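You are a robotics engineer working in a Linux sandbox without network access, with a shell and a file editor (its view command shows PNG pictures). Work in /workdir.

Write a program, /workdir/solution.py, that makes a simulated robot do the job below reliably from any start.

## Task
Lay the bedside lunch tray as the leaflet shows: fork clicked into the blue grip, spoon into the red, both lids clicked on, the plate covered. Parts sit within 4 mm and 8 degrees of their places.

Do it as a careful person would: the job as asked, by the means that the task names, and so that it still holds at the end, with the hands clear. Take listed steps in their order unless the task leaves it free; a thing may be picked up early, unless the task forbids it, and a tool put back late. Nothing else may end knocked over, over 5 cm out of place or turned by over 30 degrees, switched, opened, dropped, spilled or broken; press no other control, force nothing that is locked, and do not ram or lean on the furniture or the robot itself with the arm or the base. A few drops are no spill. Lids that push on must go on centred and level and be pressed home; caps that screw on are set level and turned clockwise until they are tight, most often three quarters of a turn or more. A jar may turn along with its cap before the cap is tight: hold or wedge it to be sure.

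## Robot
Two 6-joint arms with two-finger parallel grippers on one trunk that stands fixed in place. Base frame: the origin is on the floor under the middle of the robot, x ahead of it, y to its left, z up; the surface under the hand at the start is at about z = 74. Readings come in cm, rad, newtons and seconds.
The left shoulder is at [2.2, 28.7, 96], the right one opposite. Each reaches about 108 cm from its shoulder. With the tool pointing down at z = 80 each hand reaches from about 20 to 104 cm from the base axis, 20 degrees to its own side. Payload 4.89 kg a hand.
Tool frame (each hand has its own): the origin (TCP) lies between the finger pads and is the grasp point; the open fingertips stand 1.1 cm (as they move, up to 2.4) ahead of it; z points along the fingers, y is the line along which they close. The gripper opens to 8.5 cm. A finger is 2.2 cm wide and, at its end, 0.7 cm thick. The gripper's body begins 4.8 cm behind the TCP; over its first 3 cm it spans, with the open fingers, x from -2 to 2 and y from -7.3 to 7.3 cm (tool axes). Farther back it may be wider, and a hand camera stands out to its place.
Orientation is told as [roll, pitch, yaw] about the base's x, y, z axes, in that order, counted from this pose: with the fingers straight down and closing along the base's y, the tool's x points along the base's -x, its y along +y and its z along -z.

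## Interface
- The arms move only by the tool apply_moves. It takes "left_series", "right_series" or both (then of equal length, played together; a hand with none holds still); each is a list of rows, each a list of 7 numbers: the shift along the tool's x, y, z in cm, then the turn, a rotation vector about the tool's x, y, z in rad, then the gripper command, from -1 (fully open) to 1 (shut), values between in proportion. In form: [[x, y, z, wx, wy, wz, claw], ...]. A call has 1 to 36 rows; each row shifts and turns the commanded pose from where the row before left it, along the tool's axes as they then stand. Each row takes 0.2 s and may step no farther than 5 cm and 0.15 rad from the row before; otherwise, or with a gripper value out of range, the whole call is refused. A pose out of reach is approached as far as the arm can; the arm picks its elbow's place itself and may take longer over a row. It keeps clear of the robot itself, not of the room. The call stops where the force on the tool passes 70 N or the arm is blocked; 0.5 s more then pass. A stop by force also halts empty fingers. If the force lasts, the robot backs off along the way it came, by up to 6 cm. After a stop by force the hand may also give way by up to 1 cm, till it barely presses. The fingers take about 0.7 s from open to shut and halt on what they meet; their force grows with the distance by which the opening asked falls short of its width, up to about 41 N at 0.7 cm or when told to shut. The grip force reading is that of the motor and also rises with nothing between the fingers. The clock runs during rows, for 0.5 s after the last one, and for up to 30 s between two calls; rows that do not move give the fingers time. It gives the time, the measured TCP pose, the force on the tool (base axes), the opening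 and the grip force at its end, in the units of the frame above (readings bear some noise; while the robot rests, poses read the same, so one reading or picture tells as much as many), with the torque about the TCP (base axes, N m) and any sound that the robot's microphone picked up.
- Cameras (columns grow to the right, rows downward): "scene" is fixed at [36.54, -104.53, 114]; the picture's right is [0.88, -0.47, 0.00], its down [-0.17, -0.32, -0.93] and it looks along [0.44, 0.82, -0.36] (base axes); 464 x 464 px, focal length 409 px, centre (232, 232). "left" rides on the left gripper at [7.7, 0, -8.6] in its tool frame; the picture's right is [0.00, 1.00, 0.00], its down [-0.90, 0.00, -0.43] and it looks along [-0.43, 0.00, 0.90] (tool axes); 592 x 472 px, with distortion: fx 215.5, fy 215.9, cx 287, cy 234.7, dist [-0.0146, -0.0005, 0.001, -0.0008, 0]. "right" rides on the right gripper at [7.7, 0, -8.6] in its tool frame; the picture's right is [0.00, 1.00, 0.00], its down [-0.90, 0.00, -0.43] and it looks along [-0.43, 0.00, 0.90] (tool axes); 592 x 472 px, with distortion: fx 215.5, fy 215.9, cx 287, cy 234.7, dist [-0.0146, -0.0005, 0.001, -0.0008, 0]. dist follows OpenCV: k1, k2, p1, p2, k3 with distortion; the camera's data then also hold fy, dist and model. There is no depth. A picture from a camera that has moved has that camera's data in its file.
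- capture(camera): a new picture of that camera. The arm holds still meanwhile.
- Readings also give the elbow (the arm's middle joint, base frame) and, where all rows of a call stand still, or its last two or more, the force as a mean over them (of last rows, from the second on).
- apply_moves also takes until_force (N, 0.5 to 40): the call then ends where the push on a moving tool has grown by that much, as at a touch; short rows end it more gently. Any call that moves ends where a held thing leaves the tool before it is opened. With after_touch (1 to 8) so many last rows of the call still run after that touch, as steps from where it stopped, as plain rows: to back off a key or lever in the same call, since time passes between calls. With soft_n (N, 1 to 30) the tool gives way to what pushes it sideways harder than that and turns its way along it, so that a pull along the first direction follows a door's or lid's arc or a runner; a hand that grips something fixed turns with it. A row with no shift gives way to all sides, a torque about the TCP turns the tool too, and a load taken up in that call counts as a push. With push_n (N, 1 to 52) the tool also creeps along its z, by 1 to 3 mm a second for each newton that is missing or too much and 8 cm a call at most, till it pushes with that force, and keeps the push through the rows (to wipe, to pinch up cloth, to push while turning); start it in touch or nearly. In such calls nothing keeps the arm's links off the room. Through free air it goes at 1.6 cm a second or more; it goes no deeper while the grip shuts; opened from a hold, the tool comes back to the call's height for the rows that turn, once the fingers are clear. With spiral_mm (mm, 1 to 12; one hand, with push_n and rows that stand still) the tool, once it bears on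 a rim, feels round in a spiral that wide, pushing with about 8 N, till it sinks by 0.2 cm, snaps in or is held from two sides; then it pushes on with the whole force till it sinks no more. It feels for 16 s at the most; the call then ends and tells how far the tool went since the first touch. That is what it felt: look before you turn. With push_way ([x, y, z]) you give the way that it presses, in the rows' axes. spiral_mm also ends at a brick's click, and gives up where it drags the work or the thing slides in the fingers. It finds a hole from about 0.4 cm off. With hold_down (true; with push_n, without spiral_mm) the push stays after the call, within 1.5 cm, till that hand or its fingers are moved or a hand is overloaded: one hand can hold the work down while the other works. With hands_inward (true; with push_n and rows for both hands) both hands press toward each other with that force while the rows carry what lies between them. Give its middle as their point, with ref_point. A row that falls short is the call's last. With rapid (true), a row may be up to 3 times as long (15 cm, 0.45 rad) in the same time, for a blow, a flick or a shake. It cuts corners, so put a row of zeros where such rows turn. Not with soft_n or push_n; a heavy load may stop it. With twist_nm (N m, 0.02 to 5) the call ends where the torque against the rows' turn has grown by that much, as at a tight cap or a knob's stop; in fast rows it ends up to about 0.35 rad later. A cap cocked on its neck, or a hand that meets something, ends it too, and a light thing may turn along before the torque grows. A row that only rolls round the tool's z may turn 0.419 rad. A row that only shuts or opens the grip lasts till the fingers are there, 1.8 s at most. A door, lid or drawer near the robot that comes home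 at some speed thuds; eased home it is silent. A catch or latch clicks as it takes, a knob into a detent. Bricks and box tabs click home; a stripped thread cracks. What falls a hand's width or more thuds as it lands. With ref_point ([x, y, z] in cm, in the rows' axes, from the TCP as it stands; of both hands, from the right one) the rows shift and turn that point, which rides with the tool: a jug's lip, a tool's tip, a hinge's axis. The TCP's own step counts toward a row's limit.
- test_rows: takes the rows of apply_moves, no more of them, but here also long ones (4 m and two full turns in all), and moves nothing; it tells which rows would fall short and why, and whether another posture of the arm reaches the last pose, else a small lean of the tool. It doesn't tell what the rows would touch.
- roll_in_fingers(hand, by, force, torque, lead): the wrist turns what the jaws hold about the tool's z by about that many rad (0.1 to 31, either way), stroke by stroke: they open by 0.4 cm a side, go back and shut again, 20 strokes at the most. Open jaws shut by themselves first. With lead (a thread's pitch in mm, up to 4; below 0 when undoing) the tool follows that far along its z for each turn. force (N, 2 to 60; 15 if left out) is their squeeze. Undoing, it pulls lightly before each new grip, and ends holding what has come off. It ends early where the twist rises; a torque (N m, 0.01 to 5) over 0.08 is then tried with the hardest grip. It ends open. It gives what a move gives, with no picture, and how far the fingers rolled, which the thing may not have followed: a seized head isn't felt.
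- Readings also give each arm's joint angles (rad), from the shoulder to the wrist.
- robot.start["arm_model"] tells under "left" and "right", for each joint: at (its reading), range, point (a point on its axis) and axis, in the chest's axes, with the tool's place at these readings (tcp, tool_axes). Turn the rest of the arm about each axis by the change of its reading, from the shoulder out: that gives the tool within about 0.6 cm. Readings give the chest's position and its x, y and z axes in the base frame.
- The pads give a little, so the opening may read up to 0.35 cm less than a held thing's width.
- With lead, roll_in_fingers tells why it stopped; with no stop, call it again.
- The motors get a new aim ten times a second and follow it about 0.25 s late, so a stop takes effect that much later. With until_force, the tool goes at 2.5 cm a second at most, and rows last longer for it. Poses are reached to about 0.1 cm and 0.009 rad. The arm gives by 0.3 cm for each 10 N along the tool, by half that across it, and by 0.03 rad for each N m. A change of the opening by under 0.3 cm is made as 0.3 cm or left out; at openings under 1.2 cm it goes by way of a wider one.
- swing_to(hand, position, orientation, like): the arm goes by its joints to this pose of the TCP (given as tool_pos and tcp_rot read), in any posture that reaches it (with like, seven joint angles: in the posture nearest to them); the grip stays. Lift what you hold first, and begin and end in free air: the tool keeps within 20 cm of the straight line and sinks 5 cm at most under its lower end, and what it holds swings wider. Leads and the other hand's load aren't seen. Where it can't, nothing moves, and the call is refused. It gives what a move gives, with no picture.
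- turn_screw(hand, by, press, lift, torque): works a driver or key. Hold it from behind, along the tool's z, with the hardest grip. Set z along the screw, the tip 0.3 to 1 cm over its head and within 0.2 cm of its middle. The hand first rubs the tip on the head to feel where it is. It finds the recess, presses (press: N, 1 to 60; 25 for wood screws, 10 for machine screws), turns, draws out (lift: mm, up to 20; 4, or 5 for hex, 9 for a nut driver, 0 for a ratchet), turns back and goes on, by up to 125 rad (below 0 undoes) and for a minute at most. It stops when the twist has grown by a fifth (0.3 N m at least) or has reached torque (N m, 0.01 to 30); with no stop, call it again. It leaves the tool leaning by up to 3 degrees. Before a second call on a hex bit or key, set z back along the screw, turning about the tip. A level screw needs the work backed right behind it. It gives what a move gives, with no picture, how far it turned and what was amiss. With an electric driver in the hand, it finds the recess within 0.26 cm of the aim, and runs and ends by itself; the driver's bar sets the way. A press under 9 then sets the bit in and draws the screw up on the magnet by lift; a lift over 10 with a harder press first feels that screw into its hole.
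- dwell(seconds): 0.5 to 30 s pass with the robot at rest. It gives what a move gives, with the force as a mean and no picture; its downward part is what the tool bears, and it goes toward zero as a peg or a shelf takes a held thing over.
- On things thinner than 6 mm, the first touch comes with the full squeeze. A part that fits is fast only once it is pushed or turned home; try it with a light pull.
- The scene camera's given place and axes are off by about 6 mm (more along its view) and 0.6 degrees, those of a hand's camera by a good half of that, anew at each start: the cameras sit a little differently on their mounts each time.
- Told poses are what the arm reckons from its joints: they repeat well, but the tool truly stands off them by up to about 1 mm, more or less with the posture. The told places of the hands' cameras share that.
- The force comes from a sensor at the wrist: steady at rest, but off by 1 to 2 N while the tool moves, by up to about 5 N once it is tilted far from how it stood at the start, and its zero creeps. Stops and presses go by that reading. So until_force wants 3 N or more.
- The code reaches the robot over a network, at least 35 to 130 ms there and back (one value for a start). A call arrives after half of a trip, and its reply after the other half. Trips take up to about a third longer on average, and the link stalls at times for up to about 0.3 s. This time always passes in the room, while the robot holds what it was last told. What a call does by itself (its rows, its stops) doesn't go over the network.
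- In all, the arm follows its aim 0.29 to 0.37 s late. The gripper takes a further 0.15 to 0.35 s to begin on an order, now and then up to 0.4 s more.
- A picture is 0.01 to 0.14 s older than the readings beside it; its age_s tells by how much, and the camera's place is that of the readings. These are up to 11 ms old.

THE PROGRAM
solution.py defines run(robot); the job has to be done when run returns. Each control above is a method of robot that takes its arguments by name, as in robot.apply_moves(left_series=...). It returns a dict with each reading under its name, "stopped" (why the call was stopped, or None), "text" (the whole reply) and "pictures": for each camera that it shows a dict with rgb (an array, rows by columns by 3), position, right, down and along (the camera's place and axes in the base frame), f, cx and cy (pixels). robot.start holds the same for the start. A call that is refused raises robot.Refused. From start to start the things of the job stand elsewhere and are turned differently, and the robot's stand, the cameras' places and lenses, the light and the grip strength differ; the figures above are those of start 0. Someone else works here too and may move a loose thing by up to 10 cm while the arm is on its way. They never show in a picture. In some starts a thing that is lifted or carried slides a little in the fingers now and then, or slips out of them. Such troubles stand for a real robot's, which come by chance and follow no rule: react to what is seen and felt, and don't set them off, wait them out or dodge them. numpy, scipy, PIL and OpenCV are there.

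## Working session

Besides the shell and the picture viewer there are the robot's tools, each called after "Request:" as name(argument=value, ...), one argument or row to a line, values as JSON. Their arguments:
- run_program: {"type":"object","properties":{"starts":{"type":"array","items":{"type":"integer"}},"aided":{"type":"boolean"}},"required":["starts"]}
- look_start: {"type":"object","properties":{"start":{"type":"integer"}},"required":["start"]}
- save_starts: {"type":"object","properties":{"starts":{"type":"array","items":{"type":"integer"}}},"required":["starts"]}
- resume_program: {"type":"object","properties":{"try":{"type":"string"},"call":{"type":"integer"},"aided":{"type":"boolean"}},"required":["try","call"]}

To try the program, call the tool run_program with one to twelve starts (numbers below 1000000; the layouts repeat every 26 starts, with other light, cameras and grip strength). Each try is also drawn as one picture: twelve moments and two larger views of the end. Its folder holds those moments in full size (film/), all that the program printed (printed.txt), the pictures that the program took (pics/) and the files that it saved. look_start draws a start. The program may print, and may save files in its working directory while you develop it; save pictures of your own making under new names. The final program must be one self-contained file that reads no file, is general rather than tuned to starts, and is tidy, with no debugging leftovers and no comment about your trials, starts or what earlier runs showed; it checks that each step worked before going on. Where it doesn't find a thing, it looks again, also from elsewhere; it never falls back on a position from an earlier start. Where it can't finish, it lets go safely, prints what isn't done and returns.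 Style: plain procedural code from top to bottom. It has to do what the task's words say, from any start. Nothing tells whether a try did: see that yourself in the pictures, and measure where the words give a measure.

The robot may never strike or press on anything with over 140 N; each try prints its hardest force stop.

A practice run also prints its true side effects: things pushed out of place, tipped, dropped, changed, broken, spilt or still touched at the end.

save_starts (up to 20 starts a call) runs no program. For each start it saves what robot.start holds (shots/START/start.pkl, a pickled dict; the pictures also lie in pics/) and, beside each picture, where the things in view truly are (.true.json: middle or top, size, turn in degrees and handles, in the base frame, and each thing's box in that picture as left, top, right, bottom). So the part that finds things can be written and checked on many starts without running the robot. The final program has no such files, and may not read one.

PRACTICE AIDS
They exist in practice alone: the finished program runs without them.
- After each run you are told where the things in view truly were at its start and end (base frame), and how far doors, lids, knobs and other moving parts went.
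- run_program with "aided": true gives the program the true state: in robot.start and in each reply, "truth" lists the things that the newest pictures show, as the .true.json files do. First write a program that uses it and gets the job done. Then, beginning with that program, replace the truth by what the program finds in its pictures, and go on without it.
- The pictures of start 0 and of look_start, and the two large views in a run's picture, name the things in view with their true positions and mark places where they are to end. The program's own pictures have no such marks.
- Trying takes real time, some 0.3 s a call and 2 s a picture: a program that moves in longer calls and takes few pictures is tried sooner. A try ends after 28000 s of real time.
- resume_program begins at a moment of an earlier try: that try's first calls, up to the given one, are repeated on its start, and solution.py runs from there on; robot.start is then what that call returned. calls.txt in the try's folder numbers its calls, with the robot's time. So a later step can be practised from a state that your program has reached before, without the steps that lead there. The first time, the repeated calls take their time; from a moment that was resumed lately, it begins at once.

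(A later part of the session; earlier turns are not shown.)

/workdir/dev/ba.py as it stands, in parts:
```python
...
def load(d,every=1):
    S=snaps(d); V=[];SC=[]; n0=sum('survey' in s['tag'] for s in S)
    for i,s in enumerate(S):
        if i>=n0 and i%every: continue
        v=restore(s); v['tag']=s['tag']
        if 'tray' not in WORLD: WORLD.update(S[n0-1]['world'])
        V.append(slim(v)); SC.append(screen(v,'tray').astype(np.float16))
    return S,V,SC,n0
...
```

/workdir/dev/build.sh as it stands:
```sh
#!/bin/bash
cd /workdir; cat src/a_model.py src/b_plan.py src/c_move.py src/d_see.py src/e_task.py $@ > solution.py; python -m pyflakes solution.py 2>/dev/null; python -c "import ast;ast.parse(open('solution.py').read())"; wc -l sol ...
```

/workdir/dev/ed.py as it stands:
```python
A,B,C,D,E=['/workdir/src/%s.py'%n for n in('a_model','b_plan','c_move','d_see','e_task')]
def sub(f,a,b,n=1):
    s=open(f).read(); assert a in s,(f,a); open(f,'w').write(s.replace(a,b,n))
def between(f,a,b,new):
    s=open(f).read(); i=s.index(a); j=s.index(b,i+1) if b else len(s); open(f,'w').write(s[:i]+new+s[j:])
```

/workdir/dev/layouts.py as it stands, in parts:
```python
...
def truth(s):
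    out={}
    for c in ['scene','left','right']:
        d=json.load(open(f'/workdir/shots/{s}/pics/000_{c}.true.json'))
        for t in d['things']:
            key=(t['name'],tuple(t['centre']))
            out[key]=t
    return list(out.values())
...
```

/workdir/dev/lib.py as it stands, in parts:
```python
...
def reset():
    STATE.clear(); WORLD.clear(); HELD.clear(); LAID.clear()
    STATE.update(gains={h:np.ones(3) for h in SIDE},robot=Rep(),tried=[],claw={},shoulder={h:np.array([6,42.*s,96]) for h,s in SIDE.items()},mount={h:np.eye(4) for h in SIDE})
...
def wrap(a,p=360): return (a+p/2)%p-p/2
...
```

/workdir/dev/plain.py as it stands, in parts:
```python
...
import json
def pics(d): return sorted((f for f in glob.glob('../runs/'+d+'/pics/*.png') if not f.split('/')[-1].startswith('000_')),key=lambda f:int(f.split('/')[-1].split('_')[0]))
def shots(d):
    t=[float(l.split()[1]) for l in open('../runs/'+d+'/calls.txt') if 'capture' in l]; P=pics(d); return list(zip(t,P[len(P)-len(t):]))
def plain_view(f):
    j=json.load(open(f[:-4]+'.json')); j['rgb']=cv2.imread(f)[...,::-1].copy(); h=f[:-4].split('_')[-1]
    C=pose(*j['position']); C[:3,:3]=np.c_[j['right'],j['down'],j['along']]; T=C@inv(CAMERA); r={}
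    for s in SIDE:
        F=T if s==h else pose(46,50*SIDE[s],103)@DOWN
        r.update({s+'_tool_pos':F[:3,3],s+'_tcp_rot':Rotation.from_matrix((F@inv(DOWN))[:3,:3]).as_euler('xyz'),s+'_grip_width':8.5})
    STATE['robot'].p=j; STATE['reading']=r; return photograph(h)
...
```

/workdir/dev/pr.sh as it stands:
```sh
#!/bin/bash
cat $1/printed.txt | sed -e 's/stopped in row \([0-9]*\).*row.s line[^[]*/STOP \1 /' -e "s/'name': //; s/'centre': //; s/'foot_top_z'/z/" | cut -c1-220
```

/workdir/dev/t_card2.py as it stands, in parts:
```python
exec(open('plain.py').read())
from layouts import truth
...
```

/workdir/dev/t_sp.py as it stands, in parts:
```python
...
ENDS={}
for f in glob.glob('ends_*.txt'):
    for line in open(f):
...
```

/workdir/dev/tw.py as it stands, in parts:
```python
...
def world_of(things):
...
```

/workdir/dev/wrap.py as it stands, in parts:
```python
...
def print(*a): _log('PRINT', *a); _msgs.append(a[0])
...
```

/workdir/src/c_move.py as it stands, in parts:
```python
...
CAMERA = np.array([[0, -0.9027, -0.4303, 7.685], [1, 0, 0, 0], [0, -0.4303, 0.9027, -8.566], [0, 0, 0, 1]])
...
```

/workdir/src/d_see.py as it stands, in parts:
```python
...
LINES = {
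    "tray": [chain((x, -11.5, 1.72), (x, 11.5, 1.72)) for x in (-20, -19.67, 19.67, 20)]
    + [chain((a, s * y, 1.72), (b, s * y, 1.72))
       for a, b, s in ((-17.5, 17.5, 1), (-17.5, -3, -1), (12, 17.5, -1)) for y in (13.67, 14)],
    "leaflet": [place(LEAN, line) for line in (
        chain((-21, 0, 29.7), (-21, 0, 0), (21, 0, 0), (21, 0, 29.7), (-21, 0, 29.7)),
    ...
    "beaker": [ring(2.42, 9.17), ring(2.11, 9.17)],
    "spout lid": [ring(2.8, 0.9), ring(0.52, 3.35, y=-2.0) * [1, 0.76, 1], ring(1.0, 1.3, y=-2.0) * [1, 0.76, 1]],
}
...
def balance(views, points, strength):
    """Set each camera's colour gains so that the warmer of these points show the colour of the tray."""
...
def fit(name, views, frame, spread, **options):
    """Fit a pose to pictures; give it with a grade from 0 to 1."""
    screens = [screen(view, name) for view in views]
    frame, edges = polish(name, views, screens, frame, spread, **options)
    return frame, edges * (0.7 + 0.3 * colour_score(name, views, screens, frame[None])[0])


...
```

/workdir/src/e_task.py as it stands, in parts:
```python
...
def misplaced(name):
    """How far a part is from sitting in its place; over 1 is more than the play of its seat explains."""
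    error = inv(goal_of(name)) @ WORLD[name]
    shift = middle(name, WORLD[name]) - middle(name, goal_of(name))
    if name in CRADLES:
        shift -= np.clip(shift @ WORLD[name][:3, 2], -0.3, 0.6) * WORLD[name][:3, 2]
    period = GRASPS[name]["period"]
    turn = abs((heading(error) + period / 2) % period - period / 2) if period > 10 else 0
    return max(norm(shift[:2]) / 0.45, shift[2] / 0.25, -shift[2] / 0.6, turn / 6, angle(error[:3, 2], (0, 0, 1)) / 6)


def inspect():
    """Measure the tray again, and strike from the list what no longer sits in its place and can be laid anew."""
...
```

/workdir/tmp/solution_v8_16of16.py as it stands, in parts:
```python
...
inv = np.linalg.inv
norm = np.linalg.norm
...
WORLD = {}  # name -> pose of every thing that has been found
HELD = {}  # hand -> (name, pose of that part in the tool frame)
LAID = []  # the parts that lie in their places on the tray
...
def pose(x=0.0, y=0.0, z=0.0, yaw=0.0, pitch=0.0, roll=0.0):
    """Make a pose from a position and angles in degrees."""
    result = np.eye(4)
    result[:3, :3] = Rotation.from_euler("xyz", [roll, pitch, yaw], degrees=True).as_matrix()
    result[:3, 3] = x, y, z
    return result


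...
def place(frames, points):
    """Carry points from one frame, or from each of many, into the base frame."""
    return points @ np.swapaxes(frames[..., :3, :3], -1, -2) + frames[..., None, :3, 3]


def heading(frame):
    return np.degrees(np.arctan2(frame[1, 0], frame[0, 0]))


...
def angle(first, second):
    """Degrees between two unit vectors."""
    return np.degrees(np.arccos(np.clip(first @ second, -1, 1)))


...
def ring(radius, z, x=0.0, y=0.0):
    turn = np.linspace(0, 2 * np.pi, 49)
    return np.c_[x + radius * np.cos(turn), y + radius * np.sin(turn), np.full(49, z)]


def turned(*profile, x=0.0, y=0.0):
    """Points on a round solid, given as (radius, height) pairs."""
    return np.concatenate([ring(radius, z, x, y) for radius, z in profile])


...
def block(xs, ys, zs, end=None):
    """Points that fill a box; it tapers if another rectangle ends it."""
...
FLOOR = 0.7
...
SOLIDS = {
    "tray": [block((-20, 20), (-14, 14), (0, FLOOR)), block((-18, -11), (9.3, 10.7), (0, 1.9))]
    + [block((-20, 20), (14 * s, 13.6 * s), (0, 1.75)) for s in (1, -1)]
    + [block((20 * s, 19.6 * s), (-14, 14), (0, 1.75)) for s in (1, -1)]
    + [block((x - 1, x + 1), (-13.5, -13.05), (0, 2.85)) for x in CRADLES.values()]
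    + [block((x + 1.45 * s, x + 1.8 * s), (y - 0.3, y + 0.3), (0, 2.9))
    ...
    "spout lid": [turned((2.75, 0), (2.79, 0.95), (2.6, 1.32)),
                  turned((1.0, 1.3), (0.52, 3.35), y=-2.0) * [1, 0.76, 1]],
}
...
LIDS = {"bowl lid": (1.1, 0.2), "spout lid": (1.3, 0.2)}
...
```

```bash
cd /workdir/dev; sed -n 260,387p ../src/d_see.py; sed -n 1,72p ../src/e_task.py
```

```text
    trials = np.random.default_rng(0).normal(size=(100 * np.count_nonzero(spread), 6)) * spread
    trials[0] = 0
    for share in (1, 0.7, 0.5, 0.35, 0.2):
        about = centred(name, frame) if pivot is None else pivot
        frames = about @ twist(share * trials) @ inv(about) @ frame
        frame = frames[likeness(name, views, screens, frames, 0.5 * share).argmax()]
    return frame


def match(name, view, hidden, frame, model, window, ridge):
    """Find the picture's edge (or bright ridge) nearest to each model point, across its line.

    An edge counts for little unless the thing's colour shows beside it, beyond a strip of sheen.
    Gives the visible points, the pixels found, weights, and the normals there, shorter where the thing is near.
    """
    points = place(frame, model)
    pixels, ahead = project(view, points)
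    free = lookup(hidden, pixels) < points[0, :, 2]
    points, pixels, along = points[0, free], pixels[free], (ahead - pixels)[free]
    along /= norm(along, axis=1, keepdims=True) + 1e-12
    across = along[:, ::-1] * [1, -1]
    camera = camera_of(view)
    scale = view["focal"][0] / ((points - camera[:3, 3]) @ camera[:3, 2])
    stretch = np.maximum(scale / 10, 1) if ridge else np.ones(len(points))
    steps = np.arange(-24, 25) * 0.5
    offsets = steps * stretch[:, None]
    grid = (pixels[:, None, None] + offsets[..., None, None] * across[:, None, None]
            + np.arange(-2, 3)[:, None] * along[:, None, None]).astype(np.float32)
    if len(points) == 0:
        return model[0, free], pixels, scale, across
    profile = cv2.remap(view["tone"], grid.reshape(len(points), -1, 2), None, cv2.INTER_LINEAR)
    profile = profile.reshape(len(points), len(steps), 5, 3).mean(2)
    if ridge:
        strength = -12 * gaussian_filter1d(np.log(profile[..., 0] + 10), 2.6, order=2, mode="nearest")
    else:
        strength = 2 * norm(gaussian_filter1d(profile, 1.5, 1, order=1, mode="nearest"), axis=2)
        strength /= profile[:, 16:33, :1].mean(1) + 40
    left, middle, right = strength[:, :-2], strength[:, 1:-1], strength[:, 2:]
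    peaks = (middle > left) & (middle >= right) & (lookup(hidden, grid[:, 1:-1, 2]) < points[:, 2:])
    spots = offsets[:, 1:-1] + 0.25 * stretch[:, None] * (left - right) / np.minimum(left - 2 * middle + right, -1e-9)
    weights = peaks * np.maximum(middle, 0) ** 2 / (middle ** 2 + (1.5 * view["noise"] + 0.012) ** 2)
    own = np.max([tint(view, colour, grid[:, 1:-1, 2]) for colour in SPOTS[name]], 0)
    weights *= 0.25 + 0.75 * maximum_filter1d(own, 1 + 2 * max(5, round(0.8 * scale.mean())))
    reach = np.maximum(window * scale, 1.0)[:, None]
    best = np.arange(len(points)), np.argmax(weights * np.abs(middle) ** 0.3 * np.exp(-0.5 * (spots / reach) ** 2), 1)
    weights = weights[best] * (np.abs(spots[best]) < 3 * reach[:, 0])
    found = pixels + np.where(weights > 0, spots[best], 0)[:, None] * across
    return model[0, free], found, weights, across / np.maximum(0.07 * scale, 1)[:, None]


def polish(name, views, screens, frame, spread, pivot=None, mount_spread=(0,) * 6, windows=(0.35, 0.2, 0.1, 0.05)):
    """Fit a pose to the edges; give it with the share of its visible edges that were found.

    spread says how far it may be off (shift, turn) along the pivot's axes; mount_spread
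    says the same of the cameras, whose mounts are then fitted too.
    """
    pivot = centred(name, frame) if pivot is None else pivot
    spread = np.r_[spread, mount_spread, mount_spread].astype(float)
    free = np.flatnonzero(spread)
    mounts, change = dict(STATE["mount"]), np.zeros(18)

    def changed(values):
        return (pivot @ twist(values[:6]) @ inv(pivot) @ frame,
                {hand: mounts[hand] @ twist(values[6 + 6 * k:12 + 6 * k]) for k, hand in enumerate(SIDE)})

    def misfit(values):
        trial, trial_mounts = changed(values)
        return np.concatenate([
            ((project(view, place(trial, points), view["camera"] @ trial_mounts[view["hand"]]) - found) * across).sum(1)
            for view, (points, found, _, across) in matches])

    for window in windows:
        current, STATE["mount"] = changed(change)
        matches = []
        for view, hidden in zip(views, screens):
            model = sample(outline(name, current, view), spacing_for(name, 140 if name == "tray" else 50))
            matches.append((view, match(name, view, hidden, current, model, window, False)))
            if name == "tray":
                matches.append((view, match(name, view, hidden, current, sample(RIDGES, 0.6), window, True)))
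        weights = np.concatenate([found[2] for _, found in matches])
        for _ in range(3):
            errors = misfit(change)
            slopes = np.stack([misfit(change + 1e-4 * np.eye(18)[k]) - errors for k in free], 1) / 1e-4
            trust = weights / (1 + (errors / (0.5 + 6 * window)) ** 2)
            change[free] -= np.linalg.solve((slopes.T * trust) @ slopes + np.diag(spread[free] ** -2),
                                            (slopes.T * trust) @ errors + change[free] / spread[free] ** 2)
    current, STATE["mount"] = changed(change)
    return current, (weights * np.exp(-0.5 * misfit(change) ** 2)).sum() / (len(weights) + 10)


TURNS = {"tray": range(0, 360, 4), "leaflet": range(-110, -69, 4), "fork": range(0, 360, 6), "spoon": range(0, 360, 6),
         "rest": range(0, 360, 10), "card": range(-180, 0, 10), "plate": range(0, 360, 20), "holder": range(0, 180, 10),
         "spout lid": range(0, 360, 15)}


def resting(name, frame):
    """How far the pose of a thing may be off, if it rests at the height and tilt that it is known to have."""
    return 0.5, 0.5, 0, 0, 0, 0.12 if name in TURNS or frame[2, 2] < 0.9 else 0


def fit(name, views, frame, spread, **options):
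    """Fit a pose to pictures; give it with a grade from 0 to 1."""
    screens = [screen(view, name) for view in views]
    frame, edges = polish(name, views, screens, frame, spread, **options)
    return frame, edges * (0.7 + 0.3 * colour_score(name, views, screens, frame[None])[0])


def plausibility(name, frame, maps):
    """Less than 1 for a pose in which a thing would stand on its head, float or stick in something else."""
    points = place(frame, np.concatenate(SOLIDS[name]))
    buried = (headroom(maps[:1], points[:, None]) < -0.6).mean()
    floating = headroom(maps[2:3], points[None])[0, 0] > 0.5
    return (1 - 0.6 * min(buried, 0.5)) * (1 - 0.3 * floating) * (1 - 0.08 * (frame[2, 2] < -0.5))


def find(name, views, frames, radius, step, spread=None, count=5):
    """Search round the given poses; give the best pose and a grade from 0 to 1."""
    screens = [screen(view, name) for view in views]
    results = []
    for rough in scan(name, views, screens, frames, radius, step, count):
        freedom = spread or resting(name, rough)
        results.append(fit(name, views, hunt(name, views, screens, rough, freedom), freedom))
    maps = terrain(solids([name]))
    return max(results, key=lambda result: result[1] * plausibility(name, result[0], maps), default=(frames[0], 0.0))


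def best(results):
    return max(results, key=lambda result: result[1])


# ----------------------------------------------------------------- looking

LOST, FOUND, SURE = 0.26, 0.33, 0.48  # grades of a fit
LOOSE = ("leaflet", "plate", "cover", "holder", "bowl", "bowl lid", "spout lid", "blue grip", "red grip",
         "pot", "card", "beaker", "cup", "rest", "spoon", "fork")
FOOT = {"card": 0.8, "fork": 1.4, "spoon": 1.4}
SLOTS = {"fork": 2.5, "spoon": -2.5}  # across the cutlery rest, whose high rail bears the fork's head
OVERVIEW = ((68, 42, 0, 0), (88, 38, 0, -12), (86, 10, 0, -12), (68, 8, 0, 0))
SECOND_LOOK = ((58, 55, -30, -20), (76, 58, 0, -15), (78, 24, 0, -25), (56, 16, 0, -15))
ROUND_ABOUT = ((0, -25), (-75, -25), (75, -25), (0, 25), (-140, -20), (0, 0), (-35, -35), (35, -35), (0, -45))
WIDE = (0.8, 0.6, 0.4, 0.25, 0.15, 0.1, 0.05)

# Parts whose outline is the same end for end: where a dark mark shows, and the turn that swaps the ends.
BORE = turned((0.1, 10), (0.3, 10), (0.5, 10), (0.9, 10)), pose(z=10, roll=180)
TITLE = np.concatenate([np.linspace((-2.3, 0, z), (2.3, 0, z), 60) for z in (3.7, 3.9, 4.1)]), pose(z=5, pitch=180)
MARKS = {"blue grip": BORE, "red grip": BORE, "card": TITLE}


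def overview(stations=OVERVIEW):
    """Photograph the whole table from high above, each hand its own half."""
    views = []
    for hand, side in SIDE.items():
        park(OTHER[hand])
        for x, y, yaw, lean in stations:
            travel(hand, pose(x, y * side, 107, yaw * side, lean) @ DOWN)
            views.append(photograph(hand))
    park("right")
    return views


def look_at(hand, target, away, stations, count=4):
    """Photograph a point from the first few of the stations (yaw, lean) that the hand can take."""
    views = []
    park(OTHER[hand])
    maps = relief(hand)
    for yaw, lean in stations:
        end = viewpoint(target, away, yaw * SIDE[hand], lean)
        if (len(views) < count and np.isfinite(strain(hand, end[None], opening(hand), maps)[0])
                and route(hand, tool(hand), end, opening(hand), maps) is not None):
            travel(hand, end)
            views.append(photograph(hand))
    return views


def look_round(target, away, stations=ROUND_ABOUT, count=4):
    """Photograph a point from several sides, with the nearer hand."""
    hand = "left" if target[1] > 0 else "right"
    park(OTHER[hand])
    jaws(hand, 8.5)
    return look_at(hand, target, away, stations, count)


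def look_against(frame):
    """Photograph the origin of a frame from as near to its z axis as the hand gets."""
    target, side = frame[:3, 3], 1 if frame[1, 3] > 0 else -1
    stations = [(yaw, lean) for yaw in range(-180, 180, 30) for lean in (-45, -30, 30, 45)]
    stations.sort(key=lambda way: -(viewpoint(target, 18, way[0] * side, way[1]) @ CAMERA)[:3, 3] @ frame[:3, 2])
    return look_round(target, 18, stations, 2)


def note(name, frame):
    """Keep a thing's pose; what lies on the tray goes with the tray, and a standing card has its stand."""
    if name == "tray":
        for part in LAID:
            WORLD[part] = frame @ inv(WORLD["tray"]) @ WORLD[part]
    elif name == "card" and frame[2, 2] > 0.99 and np.abs((inv(WORLD["tray"]) @ frame)[:2, 3] / (20, 14)).max() > 1:
        WORLD["stand"] = frame @ pose(z=-FOOT["card"])
    WORLD[name] = frame
```

```bash
cd /workdir/dev; cat > t_spout.py <<'E'
exec(open('plain.py').read())
from layouts import truth
def T_of(f):
    j=json.load(open(f[:-4]+'.json')); C=pose(*j['position']); C[:3,:3]=np.c_[j['right'],j['down'],j['along']]; return C@inv(CAMERA)
rows=[]
for ef in sorted(glob.glob('ends_*.txt')):
  for line in open(ef):
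    s,rest=line.split(':'); T=[np.array(p.split(),float) for p in rest.split(';')]
    d=ef[5:8]+'_start'+s
    if T[14][0]==0 or 'spout' in open('../runs/'+d+'/printed.txt').read().replace('not done: spout','').replace('spout lid middle',''): continue
    S=[f for t,f in shots(d)]; W=tw.world_of(truth(int(s)%26))
    if 'spout lid' not in W: continue
    L0=W['spout lid']; L1=pose(T[14][0],T[14][1],83.3,T[14][3]); tray=pose(*T[0][:2],74,T[0][3])
    k=[i for i,f in enumerate(S) if norm(T_of(f)[:2,3]-L1[:2,3])<3 and T_of(f)[2,3]>84 and T_of(f)[2,3]<93 and i>len(S)-9]
    if len(k)<2: print(s,'irregular'); continue
    post=k[-1]; hover=k[-2]; lifted=hover-1; close=hover-2; far=hover-3
    if norm(T_of(S[lifted])[:2,3]-L0[:2,3])>3: print(s,'moved or retried'); continue
    reset(); WORLD['tray']=tray; v=[plain_view(f) for f in S[-4:]]
    h=v[0]['hand']; v2=[plain_view(f) for f in S[:8]]; WORLD['tray']=tray; balance(v2,place(tray,block((-17,17),(-11,11),(FLOOR,FLOOR))),1.)
    def meas(views,L,spread=(.5,.5,0,0,0,.12)):
        F,g=fit('spout lid',views,L,(.5,.5,.3,0,0,0)); F,g=fit('spout lid',views,F,spread); return wrap(heading(F)-heading(L)),g
    a=meas([plain_view(S[far])],L0); b=meas([plain_view(S[close])],L0); c=meas([plain_view(S[post])],pose(z=.2)@L1); e=meas(v,L1)
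    turn=heading(T_of(S[hover]))-heading(T_of(S[lifted])); rigid=wrap(heading(L0)+turn-heading(tray))
    side=np.degrees(np.arctan2(*(inv(L0)@T_of(S[close])@CAMERA)[:2,3]*[1,-1]))
    print(s,'end %+3.0f rigid %+5.1f | far %+5.1f close %+5.1f post %+5.1f final %+5.1f | camera at %+4.0f from spout'%(wrap(heading(L1)-heading(tray)),rigid,a[0],b[0],c[0],e[0],side),flush=True)
E
time python3 t_spout.py
```

```text
1000 irregular
1001 irregular
1002 irregular
1003 irregular
1004 irregular
1005 irregular
1006 end  -2 rigid  -1.0 | far  -4.0 close  -6.8 post  +9.7 final  +0.4 | camera at  -99 from spout
1007 irregular
1008 moved or retried
1009 irregular
1010 irregular
1011 end  +4 rigid  +2.5 | far  -2.5 close  -1.9 post  +1.9 final  -1.0 | camera at  +58 from spout
1012 irregular
1014 irregular
1015 irregular
1024 irregular
1025 irregular
1026 irregular
1027 irregular
1028 irregular
1030 irregular
1031 end  -1 rigid  -1.8 | far  -2.1 close  +1.0 post  -5.7 final  -1.8 | camera at  +10 from spout
1032 irregular
1033 irregular
1034 irregular
1035 irregular
1036 end  -1 rigid  -0.7 | far  -1.5 close  -1.0 post  -9.6 final  -1.5 | camera at   +1 from spout
1037 irregular
1038 irregular
1039 irregular
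1040 irregular
1041 irregular
1043 irregular
1044 irregular
1046 irregular
1048 irregular
1049 irregular
1050 irregular
1052 irregular
1053 irregular
1054 irregular
1055 irregular
1067 irregular
1068 irregular
real	0m4.954s
user	0m3.542s
sys	0m0.262s
```

```bash
cd /workdir/dev; sed -i 's/<3 and T_of(f)\[2,3\]>84 and T_of(f)\[2,3\]<93 and i>len(S)-9/<4.5 and T_of(f)[2,3]>84 and T_of(f)[2,3]<97 and len(S)-4>i>len(S)-9/' t_spout.py; time python3 t_spout.py
```

```text
1000 end  +0 rigid  -0.0 | far  +1.0 close  -0.1 post  +0.8 final  -0.3 | camera at  -41 from spout
1001 end  +3 rigid  +3.6 | far  -1.7 close  -4.2 post  -1.6 final  -1.2 | camera at  +88 from spout
1002 end  +0 rigid  +0.6 | far  -1.3 close  +0.5 post  -0.6 final  +2.5 | camera at +128 from spout
1003 end  +5 rigid  +0.7 | far  -0.7 close  -0.6 post  -2.6 final  +2.8 | camera at  +81 from spout
1004 end  -1 rigid  -0.7 | far  -0.1 close  +0.3 post  +1.6 final  +3.2 | camera at  -29 from spout
1005 end  +1 rigid  +1.5 | far  -1.2 close  -2.3 post  -0.4 final  +0.6 | camera at   -0 from spout
1006 moved or retried
1007 end  -3 rigid  -2.9 | far  +2.3 close  +1.9 post  +2.7 final  -0.1 | camera at  -89 from spout
1008 moved or retried
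1009 end  +1 rigid  +0.6 | far  -0.2 close  +1.0 post  +1.9 final  -0.8 | camera at +120 from spout
1010 end  +2 rigid  +1.6 | far  -1.5 close  -1.1 post  -0.6 final  -1.0 | camera at   -3 from spout
1011 moved or retried
1012 end  +3 rigid  +2.6 | far  -2.1 close  -1.6 post  -2.1 final  -1.8 | camera at  +56 from spout
1014 end  +1 rigid  +1.4 | far  -0.1 close  -1.8 post  -0.7 final  -0.4 | camera at +121 from spout
1015 end  +0 rigid  +1.2 | far  -1.0 close  -1.1 post  -1.0 final  -0.3 | camera at +128 from spout
1024 end  +2 rigid  +0.9 | far  +1.2 close  +0.4 post  -0.8 final  +0.7 | camera at +120 from spout
1025 end  -1 rigid  +0.3 | far  -0.3 close  +0.1 post  -0.7 final  -3.0 | camera at +131 from spout
1026 end  +2 rigid  +0.9 | far  -0.6 close  -0.5 post  -2.4 final  -1.5 | camera at +128 from spout
1027 end  +2 rigid  +2.6 | far  -2.0 close  -1.6 post  -3.9 final  +0.1 | camera at  +97 from spout
1028 end  +1 rigid  +1.3 | far  -1.0 close  -0.0 post  -1.3 final  +1.6 | camera at +131 from spout
1030 end  +0 rigid  +0.6 | far  +0.8 close  -0.6 post  +1.0 final  -3.9 | camera at  -30 from spout
1031 moved or retried
1032 end  -2 rigid  -1.3 | far  +2.6 close  +0.5 post  +1.2 final  -1.3 | camera at  -29 from spout
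1033 end  -6 rigid  -4.1 | far  +2.8 close  +2.5 post  +3.4 final  -5.6 | camera at  -88 from spout
1034 end  +1 rigid  +1.3 | far  -1.2 close  -0.5 post  -0.3 final  -0.1 | camera at   -1 from spout
1035 end  +2 rigid  +1.2 | far  +0.0 close  +1.6 post  +0.1 final  -1.4 | camera at +110 from spout
1036 moved or retried
1037 end  +1 rigid  +1.4 | far  -1.7 close  -2.6 post  -0.8 final  -0.3 | camera at  +69 from spout
1038 end  +2 rigid  +2.4 | far  -1.3 close  -1.7 post  -1.4 final  +0.8 | camera at  +70 from spout
1039 end  -3 rigid  -3.4 | far  +0.2 close  +1.6 post  +3.2 final  +0.2 | camera at  -90 from spout
1040 end  +1 rigid  +1.1 | far  -0.5 close  -0.7 post  -0.5 final  +0.9 | camera at +121 from spout
1041 end  +1 rigid  +1.6 | far  -1.1 close  -0.9 post  -1.5 final  -3.3 | camera at +130 from spout
1043 end  +0 rigid  -1.5 | far  +0.4 close  +3.3 post  +0.3 final  +0.2 | camera at  +19 from spout
1044 end  -2 rigid  -1.2 | far  +0.4 close  +0.5 post  +2.0 final  +0.5 | camera at  -89 from spout
1046 end  -2 rigid  -2.7 | far  +2.0 close  +1.6 post  +0.2 final  -0.5 | camera at  -37 from spout
1048 end  +4 rigid  +2.9 | far  -0.4 close  -2.9 post  -0.6 final  -1.7 | camera at  +89 from spout
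1049 end  -4 rigid  -2.8 | far  +1.8 close  +1.7 post  -0.2 final  +1.2 | camera at -119 from spout
1050 end  +2 rigid  +0.8 | far  +2.0 close  +0.2 post  +2.2 final  -2.1 | camera at +122 from spout
1052 end  -2 rigid  -2.3 | far  +0.6 close  +1.4 post  +1.1 final  +1.5 | camera at  -41 from spout
1053 end  +7 rigid  +1.6 | far  -0.9 close  -0.6 post  -1.7 final  -0.8 | camera at +121 from spout
1054 end  -2 rigid  +0.6 | far  -1.0 close  -0.6 post  +3.0 final  -1.6 | camera at  -53 from spout
1055 end  -3 rigid  -1.7 | far  +1.1 close  +1.0 post  +1.0 final  +0.1 | camera at  -89 from spout
1067 end  +2 rigid  +2.0 | far  -1.1 close  -1.0 post  -0.1 final  -5.3 | camera at +129 from spout
1068 end  -2 rigid  -2.1 | far  -0.5 close  -0.3 post  +2.5 final  -4.9 | camera at -121 from spout
real	0m30.028s
user	0m28.735s
sys	0m0.542s
```

```bash
cd /workdir/dev; python3 - <<'E'
from layouts import truth
print([ (t['size'],t['centre']) for t in truth(1) if 'spout' in t['name']])
s=open('t_spout.py').read()
s=s.replace("rows=[]","""rows=[]
VAR=[(3.35,-2.0,.52,1.0),(3.25,-2.0,.52,1.0),(3.15,-2.0,.52,1.0),(3.45,-2.0,.52,1.0),(3.55,-2.0,.52,1.0),(3.35,-2.0,.52,.85),(3.35,-2.0,.52,1.15),(3.35,-2.0,.62,1.0),(3.35,-2.15,.52,1.0),(3.35,-1.85,.52,1.0)]
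def model(h,y,r,b):
    SOLIDS['spout lid'][1]=turned((b,1.3),(r,h),y=y)*[1,.76,1]; LINES['spout lid'][1]=ring(r,h,y=y)*[1,.76,1]
""")
s=s[:s.index("    a=meas(")]+"""    V=[[plain_view(S[far])],[plain_view(S[close])],[plain_view(S[post])]]; r=[]
    for var in VAR:
        model(*var); r.append([meas(V[0],L0),meas(V[1],L0),meas(V[2],pose(z=.2)@L1)])
    rows.append(r)
R=np.array(rows)
for k,var in enumerate(VAR): print(var,'rms',np.sqrt((R[:,k,:,0]**2).mean(0)).round(2),'max',np.abs(R[:,k,:,0]).max(0).round(1),'grade',R[:,k,:,1].mean(0).round(3))
"""
s=s.replace("print(s,'irregular'); ","").replace("print(s,'moved or retried'); ","")
open('t_spout2.py','w').write(s)
E
time python3 t_spout2.py
```

```text
[([5.6, 5.6, 3.4], [70.7, -39.2, 75.7])]
(3.35, -2.0, 0.52, 1.0) rms [1.3  1.55 1.7 ] max [2.8 4.2 3.9] grade [0.675 0.678 0.644]
(3.25, -2.0, 0.52, 1.0) rms [1.99 2.24 2.31] max [4.1 4.7 4.2] grade [0.668 0.671 0.636]
(3.15, -2.0, 0.52, 1.0) rms [2.78 3.25 3.09] max [5.5 6.2 5.6] grade [0.656 0.656 0.625]
(3.45, -2.0, 0.52, 1.0) rms [1.14 1.22 1.41] max [2.8 3.6 3.8] grade [0.675 0.676 0.643]
(3.55, -2.0, 0.52, 1.0) rms [1.34 1.4  1.49] max [3.2 3.8 3.6] grade [0.669 0.663 0.637]
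(3.35, -2.0, 0.52, 0.85) rms [2.87 2.93 3.17] max [6.2 6.9 8. ] grade [0.635 0.632 0.604]
(3.35, -2.0, 0.52, 1.15) rms [2.1  2.03 2.3 ] max [6.1 5.2 6. ] grade [0.653 0.656 0.614]
(3.35, -2.0, 0.62, 1.0) rms [1.45 1.31 1.66] max [5.1 3.  4.7] grade [0.67  0.663 0.636]
(3.35, -2.15, 0.52, 1.0) rms [2.27 2.49 3.35] max [5.2 6.5 8.2] grade [0.636 0.626 0.598]
(3.35, -1.85, 0.52, 1.0) rms [1.23 1.03 1.69] max [3.1 2.  4.3] grade [0.653 0.655 0.625]
real	1m3.133s
user	1m2.075s
sys	0m0.349s
```

```bash
cd /workdir/dev; sed -i 's/^VAR=.*/VAR=[(h,y,r,b) for h in (3.35,3.42,3.5) for y in (-2.0,-1.92) for r,b in ((.52,1.0),(.57,1.04))]/' t_spout2.py; time python3 t_spout2.py
```

```text
(3.35, -2.0, 0.52, 1.0) rms [1.3  1.55 1.7 ] max [2.8 4.2 3.9] grade [0.675 0.678 0.644]
(3.35, -2.0, 0.57, 1.04) rms [1.52 1.45 1.68] max [3.6 3.5 4. ] grade [0.683 0.68  0.645]
(3.35, -1.92, 0.52, 1.0) rms [1.16 1.2  1.55] max [2.5 2.5 3.6] grade [0.67  0.675 0.643]
(3.35, -1.92, 0.57, 1.04) rms [1.64 1.52 1.7 ] max [4.1 3.4 4.4] grade [0.679 0.679 0.648]
(3.42, -2.0, 0.52, 1.0) rms [1.14 1.33 1.49] max [2.9 3.7 3.9] grade [0.676 0.678 0.644]
(3.42, -2.0, 0.57, 1.04) rms [1.32 1.19 1.56] max [3.4 2.6 3.9] grade [0.681 0.676 0.643]
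(3.42, -1.92, 0.52, 1.0) rms [1.08 1.1  1.35] max [2.4 2.4 3.8] grade [0.671 0.676 0.644]
(3.42, -1.92, 0.57, 1.04) rms [1.56 1.53 1.66] max [5.2 4.4 4.7] grade [0.678 0.675 0.646]
(3.5, -2.0, 0.52, 1.0) rms [1.18 1.29 1.4 ] max [2.8 3.7 3.7] grade [0.673 0.671 0.64 ]
(3.5, -2.0, 0.57, 1.04) rms [1.22 1.07 1.54] max [4.  2.7 4.3] grade [0.672 0.664 0.637]
(3.5, -1.92, 0.52, 1.0) rms [1.15 1.51 1.35] max [3.4 3.8 4.3] grade [0.67  0.67  0.641]
(3.5, -1.92, 0.57, 1.04) rms [1.72 1.75 1.84] max [6.1 5.2 5.7] grade [0.671 0.665 0.639]
real	1m5.363s
user	1m5.047s
sys	0m0.272s
```

```bash
cd /workdir/dev; python3 - <<'E'
exec(open('ed.py').read())
sub(A,"turned((1.0, 1.3), (0.52, 3.35), y=-2.0) * [1, 0.76, 1]]","turned((1.0, 1.3), (0.52, 3.42), y=-1.92) * [1, 0.76, 1]]")
sub(D,"[ring(2.8, 0.9), ring(0.52, 3.35, y=-2.0) * [1, 0.76, 1], ring(1.0, 1.3, y=-2.0) * [1, 0.76, 1]]","[ring(2.8, 0.9), ring(0.52, 3.42, y=-1.92) * [1, 0.76, 1], ring(1.0, 1.3, y=-1.92) * [1, 0.76, 1]]")
sub(E,"""    turn = abs((heading(error) + period / 2) % period - period / 2) if period > 10 else 0
    return max(norm(shift[:2]) / 0.45, shift[2] / 0.25, -shift[2] / 0.6, turn / 6, angle(error[:3, 2], (0, 0, 1)) / 6)
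""","""    turn = abs((heading(error) + period / 2) % period - period / 2) if period > 10 else 0
    most_turn = 6 if name not in LIDS else 8 if name in LAID else 4.5  # a lid is set right before it clicks on
    return max(norm(shift[:2]) / 0.45, shift[2] / 0.25, -shift[2] / 0.6, turn / most_turn,
               angle(error[:3, 2], (0, 0, 1)) / 6)
""")
E
cat > inj_spout.py <<'E'

_put0=put; _once=[]
def put(hand,goal,depth):
    if HELD[hand][0]=='spout lid' and not _once:
        _once.append(1); goal=goal@pose(yaw=7)
    return _put0(hand,goal,depth)
E
cd ..; dev/build.sh dev/wrap.py dev/inj_spout.py
```

```text
1793 solution.py
```

Request:
run_program(
  starts=[1054,1068,1053,1041],
  aided=true,
)

```text
start 1054: the program ran to its end; ended at 1052 s after 550 calls; force stops 0; side effects: none; picture: runs/044_start1054/film.png
truly, at the start (base frame, cm): bedside tray middle [62.7, 4.7, 75.5], turned 95.0 degrees; lipped plate middle [56.4, 38.9, 75.6], turned 170.0 degrees; pea soup bowl middle [68.2, -23.5, 76.3], turned -17.0 degrees; two-handled holder middle [85.9, -20.0, 76.5], turned -95.0 degrees; peach dessert pot middle [85.1, 1.0, 76.2], turned -164.0 degrees; tablet cup middle [87.4, -9.2, 75.5], turned -83.0 degrees; plate cover middle [86.2, 44.1, 76.8], turned 144.0 degrees; feeding beaker middle [67.4, -47.0, 78.6], turned -89.0 degrees; diet card middle [85.1, 12.7, 77.3], turned -82.0 degrees; weighted grip middle [56.5, 53.2, 79.0], turned -7.0 degrees; weighted grip middle [50.2, 52.0, 79.0], turned -67.0 degrees; short fork middle [50.7, -37.1, 75.8], turned -17.0 degrees; short spoon middle [55.5, -38.3, 75.5], turned -17.0 degrees; soup bowl lid middle [81.0, -37.1, 75.5], turned -162.0 degrees; spout lid middle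 [57.6, -21.7, 75.7], turned -94.0 degrees; cutlery rest middle [53.3, -37.1, 74.7], turned -107.0 degrees
truly, at the end (base frame, cm): bedside tray middle [62.7, 4.7, 75.5], turned 95.0 degrees; lipped plate middle [67.7, -5.4, 76.3], turned 97.0 degrees; pea soup bowl middle [69.4, 20.0, 77.1], turned -20.0 degrees; two-handled holder middle [53.8, 16.5, 77.2], turned -84.0 degrees; peach dessert pot middle [52.9, 5.0, 76.9], turned -159.0 degrees; tablet cup middle [53.5, -2.4, 76.2], turned -68.0 degrees; plate cover middle [67.7, -5.5, 79.9], turned 138.0 degrees; feeding beaker middle [53.7, 16.5, 79.7], turned -94.0 degrees; diet card middle [54.2, -10.6, 77.2], turned -85.0 degrees; weighted grip middle [70.6, 7.3, 76.6], turned 96.0 degrees; weighted grip middle [70.1, 12.1, 76.6], turned -85.0 degrees; short fork middle [63.7, 6.7, 76.8], turned -84.0 degrees; short spoon middle [63.5, 11.4, 76.5], turned -85.0 degrees; soup bowl lid middle [69.4, 20.0, 80.2], turned -166.0 degrees; spout lid middle [53.7, 16.5, 85.0], turned 90.0 degrees; cutlery rest middle [53.3, -37.1, 74.7], turned -107.0 degrees
1 problems; the tray is laid cpu 152

start 1068: the program ran to its end; ended at 1350 s after 724 calls; force stops 0; side effects: none; picture: runs/044_start1068/film.png
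truly, at the start (base frame, cm): bedside tray middle [74.7, 3.5, 75.5], turned 91.0 degrees; lipped plate middle [63.9, 39.2, 75.6], turned -127.0 degrees; pea soup bowl middle [96.8, -11.1, 76.3], turned 84.0 degrees; two-handled holder middle [76.5, -25.0, 76.5], turned -86.0 degrees; peach dessert pot middle [76.9, -37.7, 76.2], turned 40.0 degrees; tablet cup middle [93.8, 2.4, 75.5], turned 91.0 degrees; plate cover middle [92.2, 40.4, 76.8], turned 140.0 degrees; feeding beaker middle [86.4, -22.1, 78.6], turned -84.0 degrees; diet card middle [96.0, 12.5, 77.3], turned -111.0 degrees; weighted grip middle [63.1, 58.2, 79.0], turned -19.0 degrees; weighted grip middle [82.7, 58.0, 79.0], turned -85.0 degrees; short fork middle [63.3, -38.2, 75.8], turned 0.0 degrees; short spoon middle [68.3, -37.9, 75.5], turned 0.0 degrees; soup bowl lid middle [90.9, -32.1, 75.5], turned 177.0 degrees; spout lid middle [65.5, -23.4, 75.7], turned -82.0 degrees; cutlery rest middle [65.8, -37.4, 74.7], turned -90.0 degrees
truly, at the end (base frame, cm): bedside tray middle [74.7, 3.5, 75.5], turned 91.0 degrees; lipped plate middle [79.0, -6.9, 76.3], turned 89.0 degrees; pea soup bowl middle [82.6, 18.2, 77.1], turned 85.0 degrees; two-handled holder middle [66.7, 15.8, 77.2], turned -90.0 degrees; peach dessert pot middle [64.9, 4.5, 76.9], turned 21.0 degrees; tablet cup middle [65.0, -2.9, 76.2], turned 132.0 degrees; plate cover middle [79.0, -6.9, 79.9], turned 140.0 degrees; feeding beaker middle [66.7, 15.7, 79.7], turned -87.0 degrees; diet card middle [64.9, -11.1, 77.2], turned -89.0 degrees; weighted grip middle [82.8, 5.4, 76.6], turned -90.0 degrees; weighted grip middle [82.7, 10.2, 76.6], turned 91.0 degrees; short fork middle [75.9, 5.4, 76.7], turned -90.0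 degrees; short spoon middle [76.1, 10.2, 76.5], turned -89.0 degrees; soup bowl lid middle [82.6, 18.2, 80.2], turned 177.0 degrees; spout lid middle [66.7, 15.7, 85.0], turned 93.0 degrees; cutlery rest middle [65.8, -37.4, 74.7], turned -90.0 degrees
3 problems; the tray is laid cpu 174

start 1053: the program ran to its end; ended at 1151 s after 589 calls; force stops 0; side effects: none; picture: runs/044_start1053/film.png
truly, at the start (base frame, cm): bedside tray middle [68.5, -9.4, 75.5], turned -93.0 degrees; lipped plate middle [61.9, 23.4, 75.6], turned -78.0 degrees; pea soup bowl middle [82.5, -39.3, 76.3], turned -84.0 degrees; two-handled holder middle [88.3, -54.2, 76.5], turned 12.0 degrees; peach dessert pot middle [89.5, -9.5, 76.2], turned 69.0 degrees; tablet cup middle [92.7, -21.7, 75.5], turned -174.0 degrees; plate cover middle [89.2, 27.7, 76.8], turned -61.0 degrees; feeding beaker middle [71.5, -53.3, 78.6], turned -156.0 degrees; diet card middle [92.9, 6.7, 77.3], turned -70.0 degrees; weighted grip middle [79.7, 43.6, 79.0], turned -40.0 degrees; weighted grip middle [69.0, 43.5, 79.0], turned 133.0 degrees; short fork middle [55.5, -51.5, 75.8], turned -12.0 degrees; short spoon middle [60.5, -52.3, 75.5], turned -12.0 degrees; soup bowl lid middle [97.4, -41.2, 75.5], turned -123.0 degrees; spout lid middle [57.5, -37.1, 75.7], turned -106.0 degrees; cutlery rest middle [58.1, -51.3, 74.7], turned -102.0 degrees
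truly, at the end (base frame, cm): bedside tray middle [68.4, -9.3, 75.5], turned -93.0 degrees; lipped plate middle [65.1, 1.3, 76.3], turned -93.0 degrees; pea soup bowl middle [59.8, -23.5, 77.1], turned -85.0 degrees; two-handled holder middle [75.6, -22.2, 77.2], turned 87.0 degrees; peach dessert pot middle [78.2, -11.0, 76.9], turned 61.0 degrees; tablet cup middle [78.6, -3.6, 76.2], turned -127.0 degrees; plate cover middle [65.1, 1.2, 79.9], turned -64.0 degrees; feeding beaker middle [75.6, -22.1, 79.7], turned -157.0 degrees; diet card middle [79.2, 4.7, 77.2], turned -93.0 degrees; weighted grip middle [60.3, -10.6, 76.6], turned 88.0 degrees; weighted grip middle [60.0, -15.5, 76.6], turned 87.0 degrees; short fork middle [67.2, -10.9, 76.8], turned 87.0 degrees; short spoon middle [66.6, -15.8, 76.5], turned 87.0 degrees; soup bowl lid middle [59.8, -23.5, 80.2], turned -126.0 degrees; spout lid middle [75.6, -22.1, 85.0], turned -94.0 degrees; cutlery rest middle [58.1, -51.3, 74.7], turned -102.0 degrees
2 problems; the tray is laid cpu 174

start 1041: the program ran to its end; ended at 1104 s after 548 calls; force stops 0; side effects: none; picture: runs/044_start1041/film.png
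truly, at the start (base frame, cm): bedside tray middle [66.4, 1.2, 75.5], turned -91.0 degrees; lipped plate middle [67.9, 33.8, 75.6], turned -92.0 degrees; pea soup bowl middle [88.3, -27.3, 76.3], turned -69.0 degrees; two-handled holder middle [70.5, -28.1, 76.5], turned 171.0 degrees; peach dessert pot middle [90.8, -6.2, 76.2], turned -179.0 degrees; tablet cup middle [90.8, -16.9, 75.5], turned -172.0 degrees; plate cover middle [97.9, 36.4, 76.8], turned -56.0 degrees; feeding beaker middle [58.7, -27.3, 78.6], turned 57.0 degrees; diet card middle [89.0, 4.3, 77.3], turned -102.0 degrees; weighted grip middle [61.0, 53.3, 79.0], turned -12.0 degrees; weighted grip middle [55.7, 54.3, 79.0], turned 73.0 degrees; short fork middle [57.2, -40.9, 75.8], turned -20.0 degrees; short spoon middle [62.0, -42.3, 75.5], turned -20.0 degrees; soup bowl lid middle [73.1, -48.7, 75.5], turned 92.0 degrees; spout lid middle [70.7, -39.2, 75.7], turned 95.0 degrees; cutlery rest middle [59.8, -41.0, 74.7], turned -110.0 degrees
truly, at the end (base frame, cm): bedside tray middle [66.4, 1.2, 75.5], turned -91.0 degrees; lipped plate middle [62.6, 11.8, 76.3], turned -90.0 degrees; pea soup bowl middle [58.3, -13.2, 77.1], turned -67.0 degrees; two-handled holder middle [74.1, -11.4, 77.2], turned 89.0 degrees; peach dessert pot middle [76.3, -0.1, 76.9], turned 179.0 degrees; tablet cup middle [76.3, 7.3, 76.2], turned -145.0 degrees; plate cover middle [62.7, 11.7, 79.9], turned -57.0 degrees; feeding beaker middle [74.2, -11.3, 79.7], turned 57.0 degrees; diet card middle [76.7, 15.5, 77.2], turned -91.0 degrees; weighted grip middle [58.3, -0.5, 76.6], turned -91.0 degrees; weighted grip middle [58.2, -5.2, 76.6], turned 90.0 degrees; short fork middle [65.2, -0.6, 76.8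], turned 89.0 degrees; short spoon middle [64.8, -5.3, 76.5], turned 89.0 degrees; soup bowl lid middle [58.3, -13.2, 80.2], turned 91.0 degrees; spout lid middle [74.2, -11.3, 85.0], turned -91.0 degrees; cutlery rest middle [59.8, -41.0, 74.7], turned -110.0 degrees
1 problems; the tray is laid cpu 161
```

```bash
cd /workdir/runs; for s in 1054 1068 1053 1041; do echo == $s; grep PRINT 044_start$s/log.txt; grep -A14 "> hold_tray" 044_start$s/log.txt | grep "push_n" | cut -c1-150; done; echo; sed -n '/> lay (spout lid, 0/,$p' 044_start1054/log.txt | grep -v "^ *[0-9.]* *\.[0-9]" | grep -i "spout\|lay" | cut -c1-190
```

```text
== 1054
 903.4  PRINT 903 s: the spout lid is not quite in its place
1051.8  PRINT the tray is laid
== 1068
 680.2  PRINT 680 s: the plate does not go into its place
 767.5  PRINT 768 s: the plate is not where it was
1197.3  PRINT 1197 s: the spout lid is not quite in its place
1349.7  PRINT the tray is laid
== 1053
 766.4  PRINT 766 s: the holder fell from the fingers
 992.3  PRINT 992 s: the spout lid is not quite in its place
1151.4  PRINT the tray is laid
== 1041
 933.6  PRINT 934 s: the spout lid is not quite in its place
1104.2  PRINT the tray is laid
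```

```bash
cd /workdir/runs; awk '$1>865' 044_start1054/log.txt | grep -i "spout\|lay" | grep -v photo | cut -c1-200 | head -60
```

```text
 871.7        = fit (spout lid) -> (<57.59 -21.80 74.00|-95 0 0>, 0.66)  
 871.7        = find (spout lid) -> (<57.58 -21.80 74.00|-96 0 0>, 0.67)  
 871.7      = recheck (spout lid) -> 0.22 ERR spout lid [-0.01 -0.1   0.01] tilt 0/0 yaw -95/-94.0 
 875.3        = fit (spout lid) -> (<57.60 -21.79 74.00|-95 0 0>, 0.69)  
 875.3        = find (spout lid) -> (<57.61 -21.79 74.00|-95 0 0>, 0.69)  
 875.3      = recheck (spout lid) -> 0.03 ERR spout lid [ 0.   -0.09  0.01] tilt 0/0 yaw -95/-94.0 
 885.0      = fit (spout lid) -> (<57.62 -21.81 76.52|-95 1 1>, 0.66)  
 885.0      = fit (spout lid) -> (<57.63 -21.81 76.53|-96 1 1>, 0.66)  
 885.0      = fit (spout lid) -> (<57.63 -21.78 76.49|-96 2 1>, 0.66)  
 885.0    = recheck_load (left) -> v461 ERR spout lid [ 0.01 -0.15  0.03] tilt 1/0 yaw -95/-94.0 
 891.5        = fit (spout lid) -> (<53.85 16.55 86.59|102 -1 0>, 0.69)  
 891.5        = fit (spout lid) -> (<53.84 16.56 86.60|101 -0 -0>, 0.69)  
 891.5        = fit (spout lid) -> (<53.87 16.30 86.26|102 14 4>, 0.52)  
 891.5      = recheck_load (left) -> v463 ERR spout lid [-0.05  0.13  0.  ] tilt 1/2 yaw 102/104.0 
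 903.4      = fit (spout lid) -> (<53.77 16.42 83.50|104 0 0>, 0.63)  
 903.4      = find (spout lid) -> (<53.77 16.43 83.50|103 0 0>, 0.64)  
 903.4    = recheck (spout lid) -> 0.12 ERR spout lid [-0.03  0.02  0.01] tilt 0/0 yaw 104/105.0 
 903.4    = misplaced (spout lid) -> 1.97  
 903.4  ! lay RuntimeError('the spout lid is not quite in its place')
 903.4  PRINT 903 s: the spout lid is not quite in its place
 903.4  > lay (spout lid, 1)
 903.4    > search (spout lid)
 921.6      = find (spout lid) -> (<52.61 19.45 81.80|-72 -21 -148>, 0.28)  
 921.6      = find (spout lid) -> (<53.78 16.39 83.49|105 -0 0>, 0.79)  
 940.6      = find (spout lid) -> (<53.78 16.39 83.49|105 0 0>, 0.79)  
 940.6    = search  -> None ERR spout lid [-0.02 -0.01  0.  ] tilt 0/0 yaw 105/105.0 6s
 963.1    = misplaced (spout lid) -> 2.22  
 963.1    > make_way (spout lid)
 963.1      = plan (spout lid) -> (right, <-0.00 -0.00 2.21|-140 0 -180>, 7.40, 0.00 ..)  
 963.1    > take (spout lid, f)
 963.1      = plan (spout lid) -> (right, <-0.00 -0.00 2.21|-140 0 -180>, 7.40, 0.00 ..)  
 977.2        = fit (spout lid) -> (<53.85 16.42 83.49|107 0 0>, 0.67)  
 977.2        = find (spout lid) -> (<53.85 16.42 83.49|108 0 0>, 0.67)  
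 977.2      = recheck (spout lid) -> 0.18 ERR spout lid [0.05 0.02 0.  ] tilt 0/0 yaw 107/105.0 
 979.7        = fit (spout lid) -> (<53.86 16.42 83.49|108 0 0>, 0.63)  
 979.7        = find (spout lid) -> (<53.86 16.42 83.49|109 0 0>, 0.63)  
 979.7      = recheck (spout lid) -> 0.03 ERR spout lid [0.06 0.02 0.  ] tilt 0/0 yaw 108/105.0 
 990.4      = fit (spout lid) -> (<53.81 16.42 85.93|109 -1 1>, 0.62)  
 990.4      = fit (spout lid) -> (<53.80 16.43 85.93|109 -1 1>, 0.63)  
 990.4      = fit (spout lid) -> (<53.67 16.52 85.69|107 -10 8>, 0.53)  
 990.4    = recheck_load (right) -> v513 ERR spout lid [0.05 0.   0.04] tilt 2/0 yaw 109/105.0 
 992.2        = fit (spout lid) -> (<53.79 16.47 86.50|97 0 0>, 0.63)  
 992.2        = fit (spout lid) -> (<53.79 16.48 86.50|97 0 0>, 0.63)  
 992.2        = fit (spout lid) -> (<53.60 16.65 86.16|94 -10 7>, 0.52)  
 992.2      = recheck_load (right) -> v515 ERR spout lid [ 0.1  -0.02  0.01] tilt 0/2 yaw 97/91.0 
1003.0      = fit (spout lid) -> (<53.76 16.46 83.50|94 0 0>, 0.63)  
1003.0      = find (spout lid) -> (<53.76 16.45 83.50|94 0 0>, 0.63)  
1003.0    = recheck (spout lid) -> 0.11 ERR spout lid [ 0.06 -0.04  0.01] tilt 0/0 yaw 94/90.0 
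1003.0    = misplaced (spout lid) -> 0.31  
1003.0    > press_lid (spout lid)
1046.4    = fit (spout lid) -> (<53.72 16.42 83.30|92 0 0>, 0.62)  
1046.4    = fit (spout lid) -> (<53.71 16.42 83.37|93 -2 0>, 0.69)  
1051.8  = misplaced (spout lid) -> 0.47  
```

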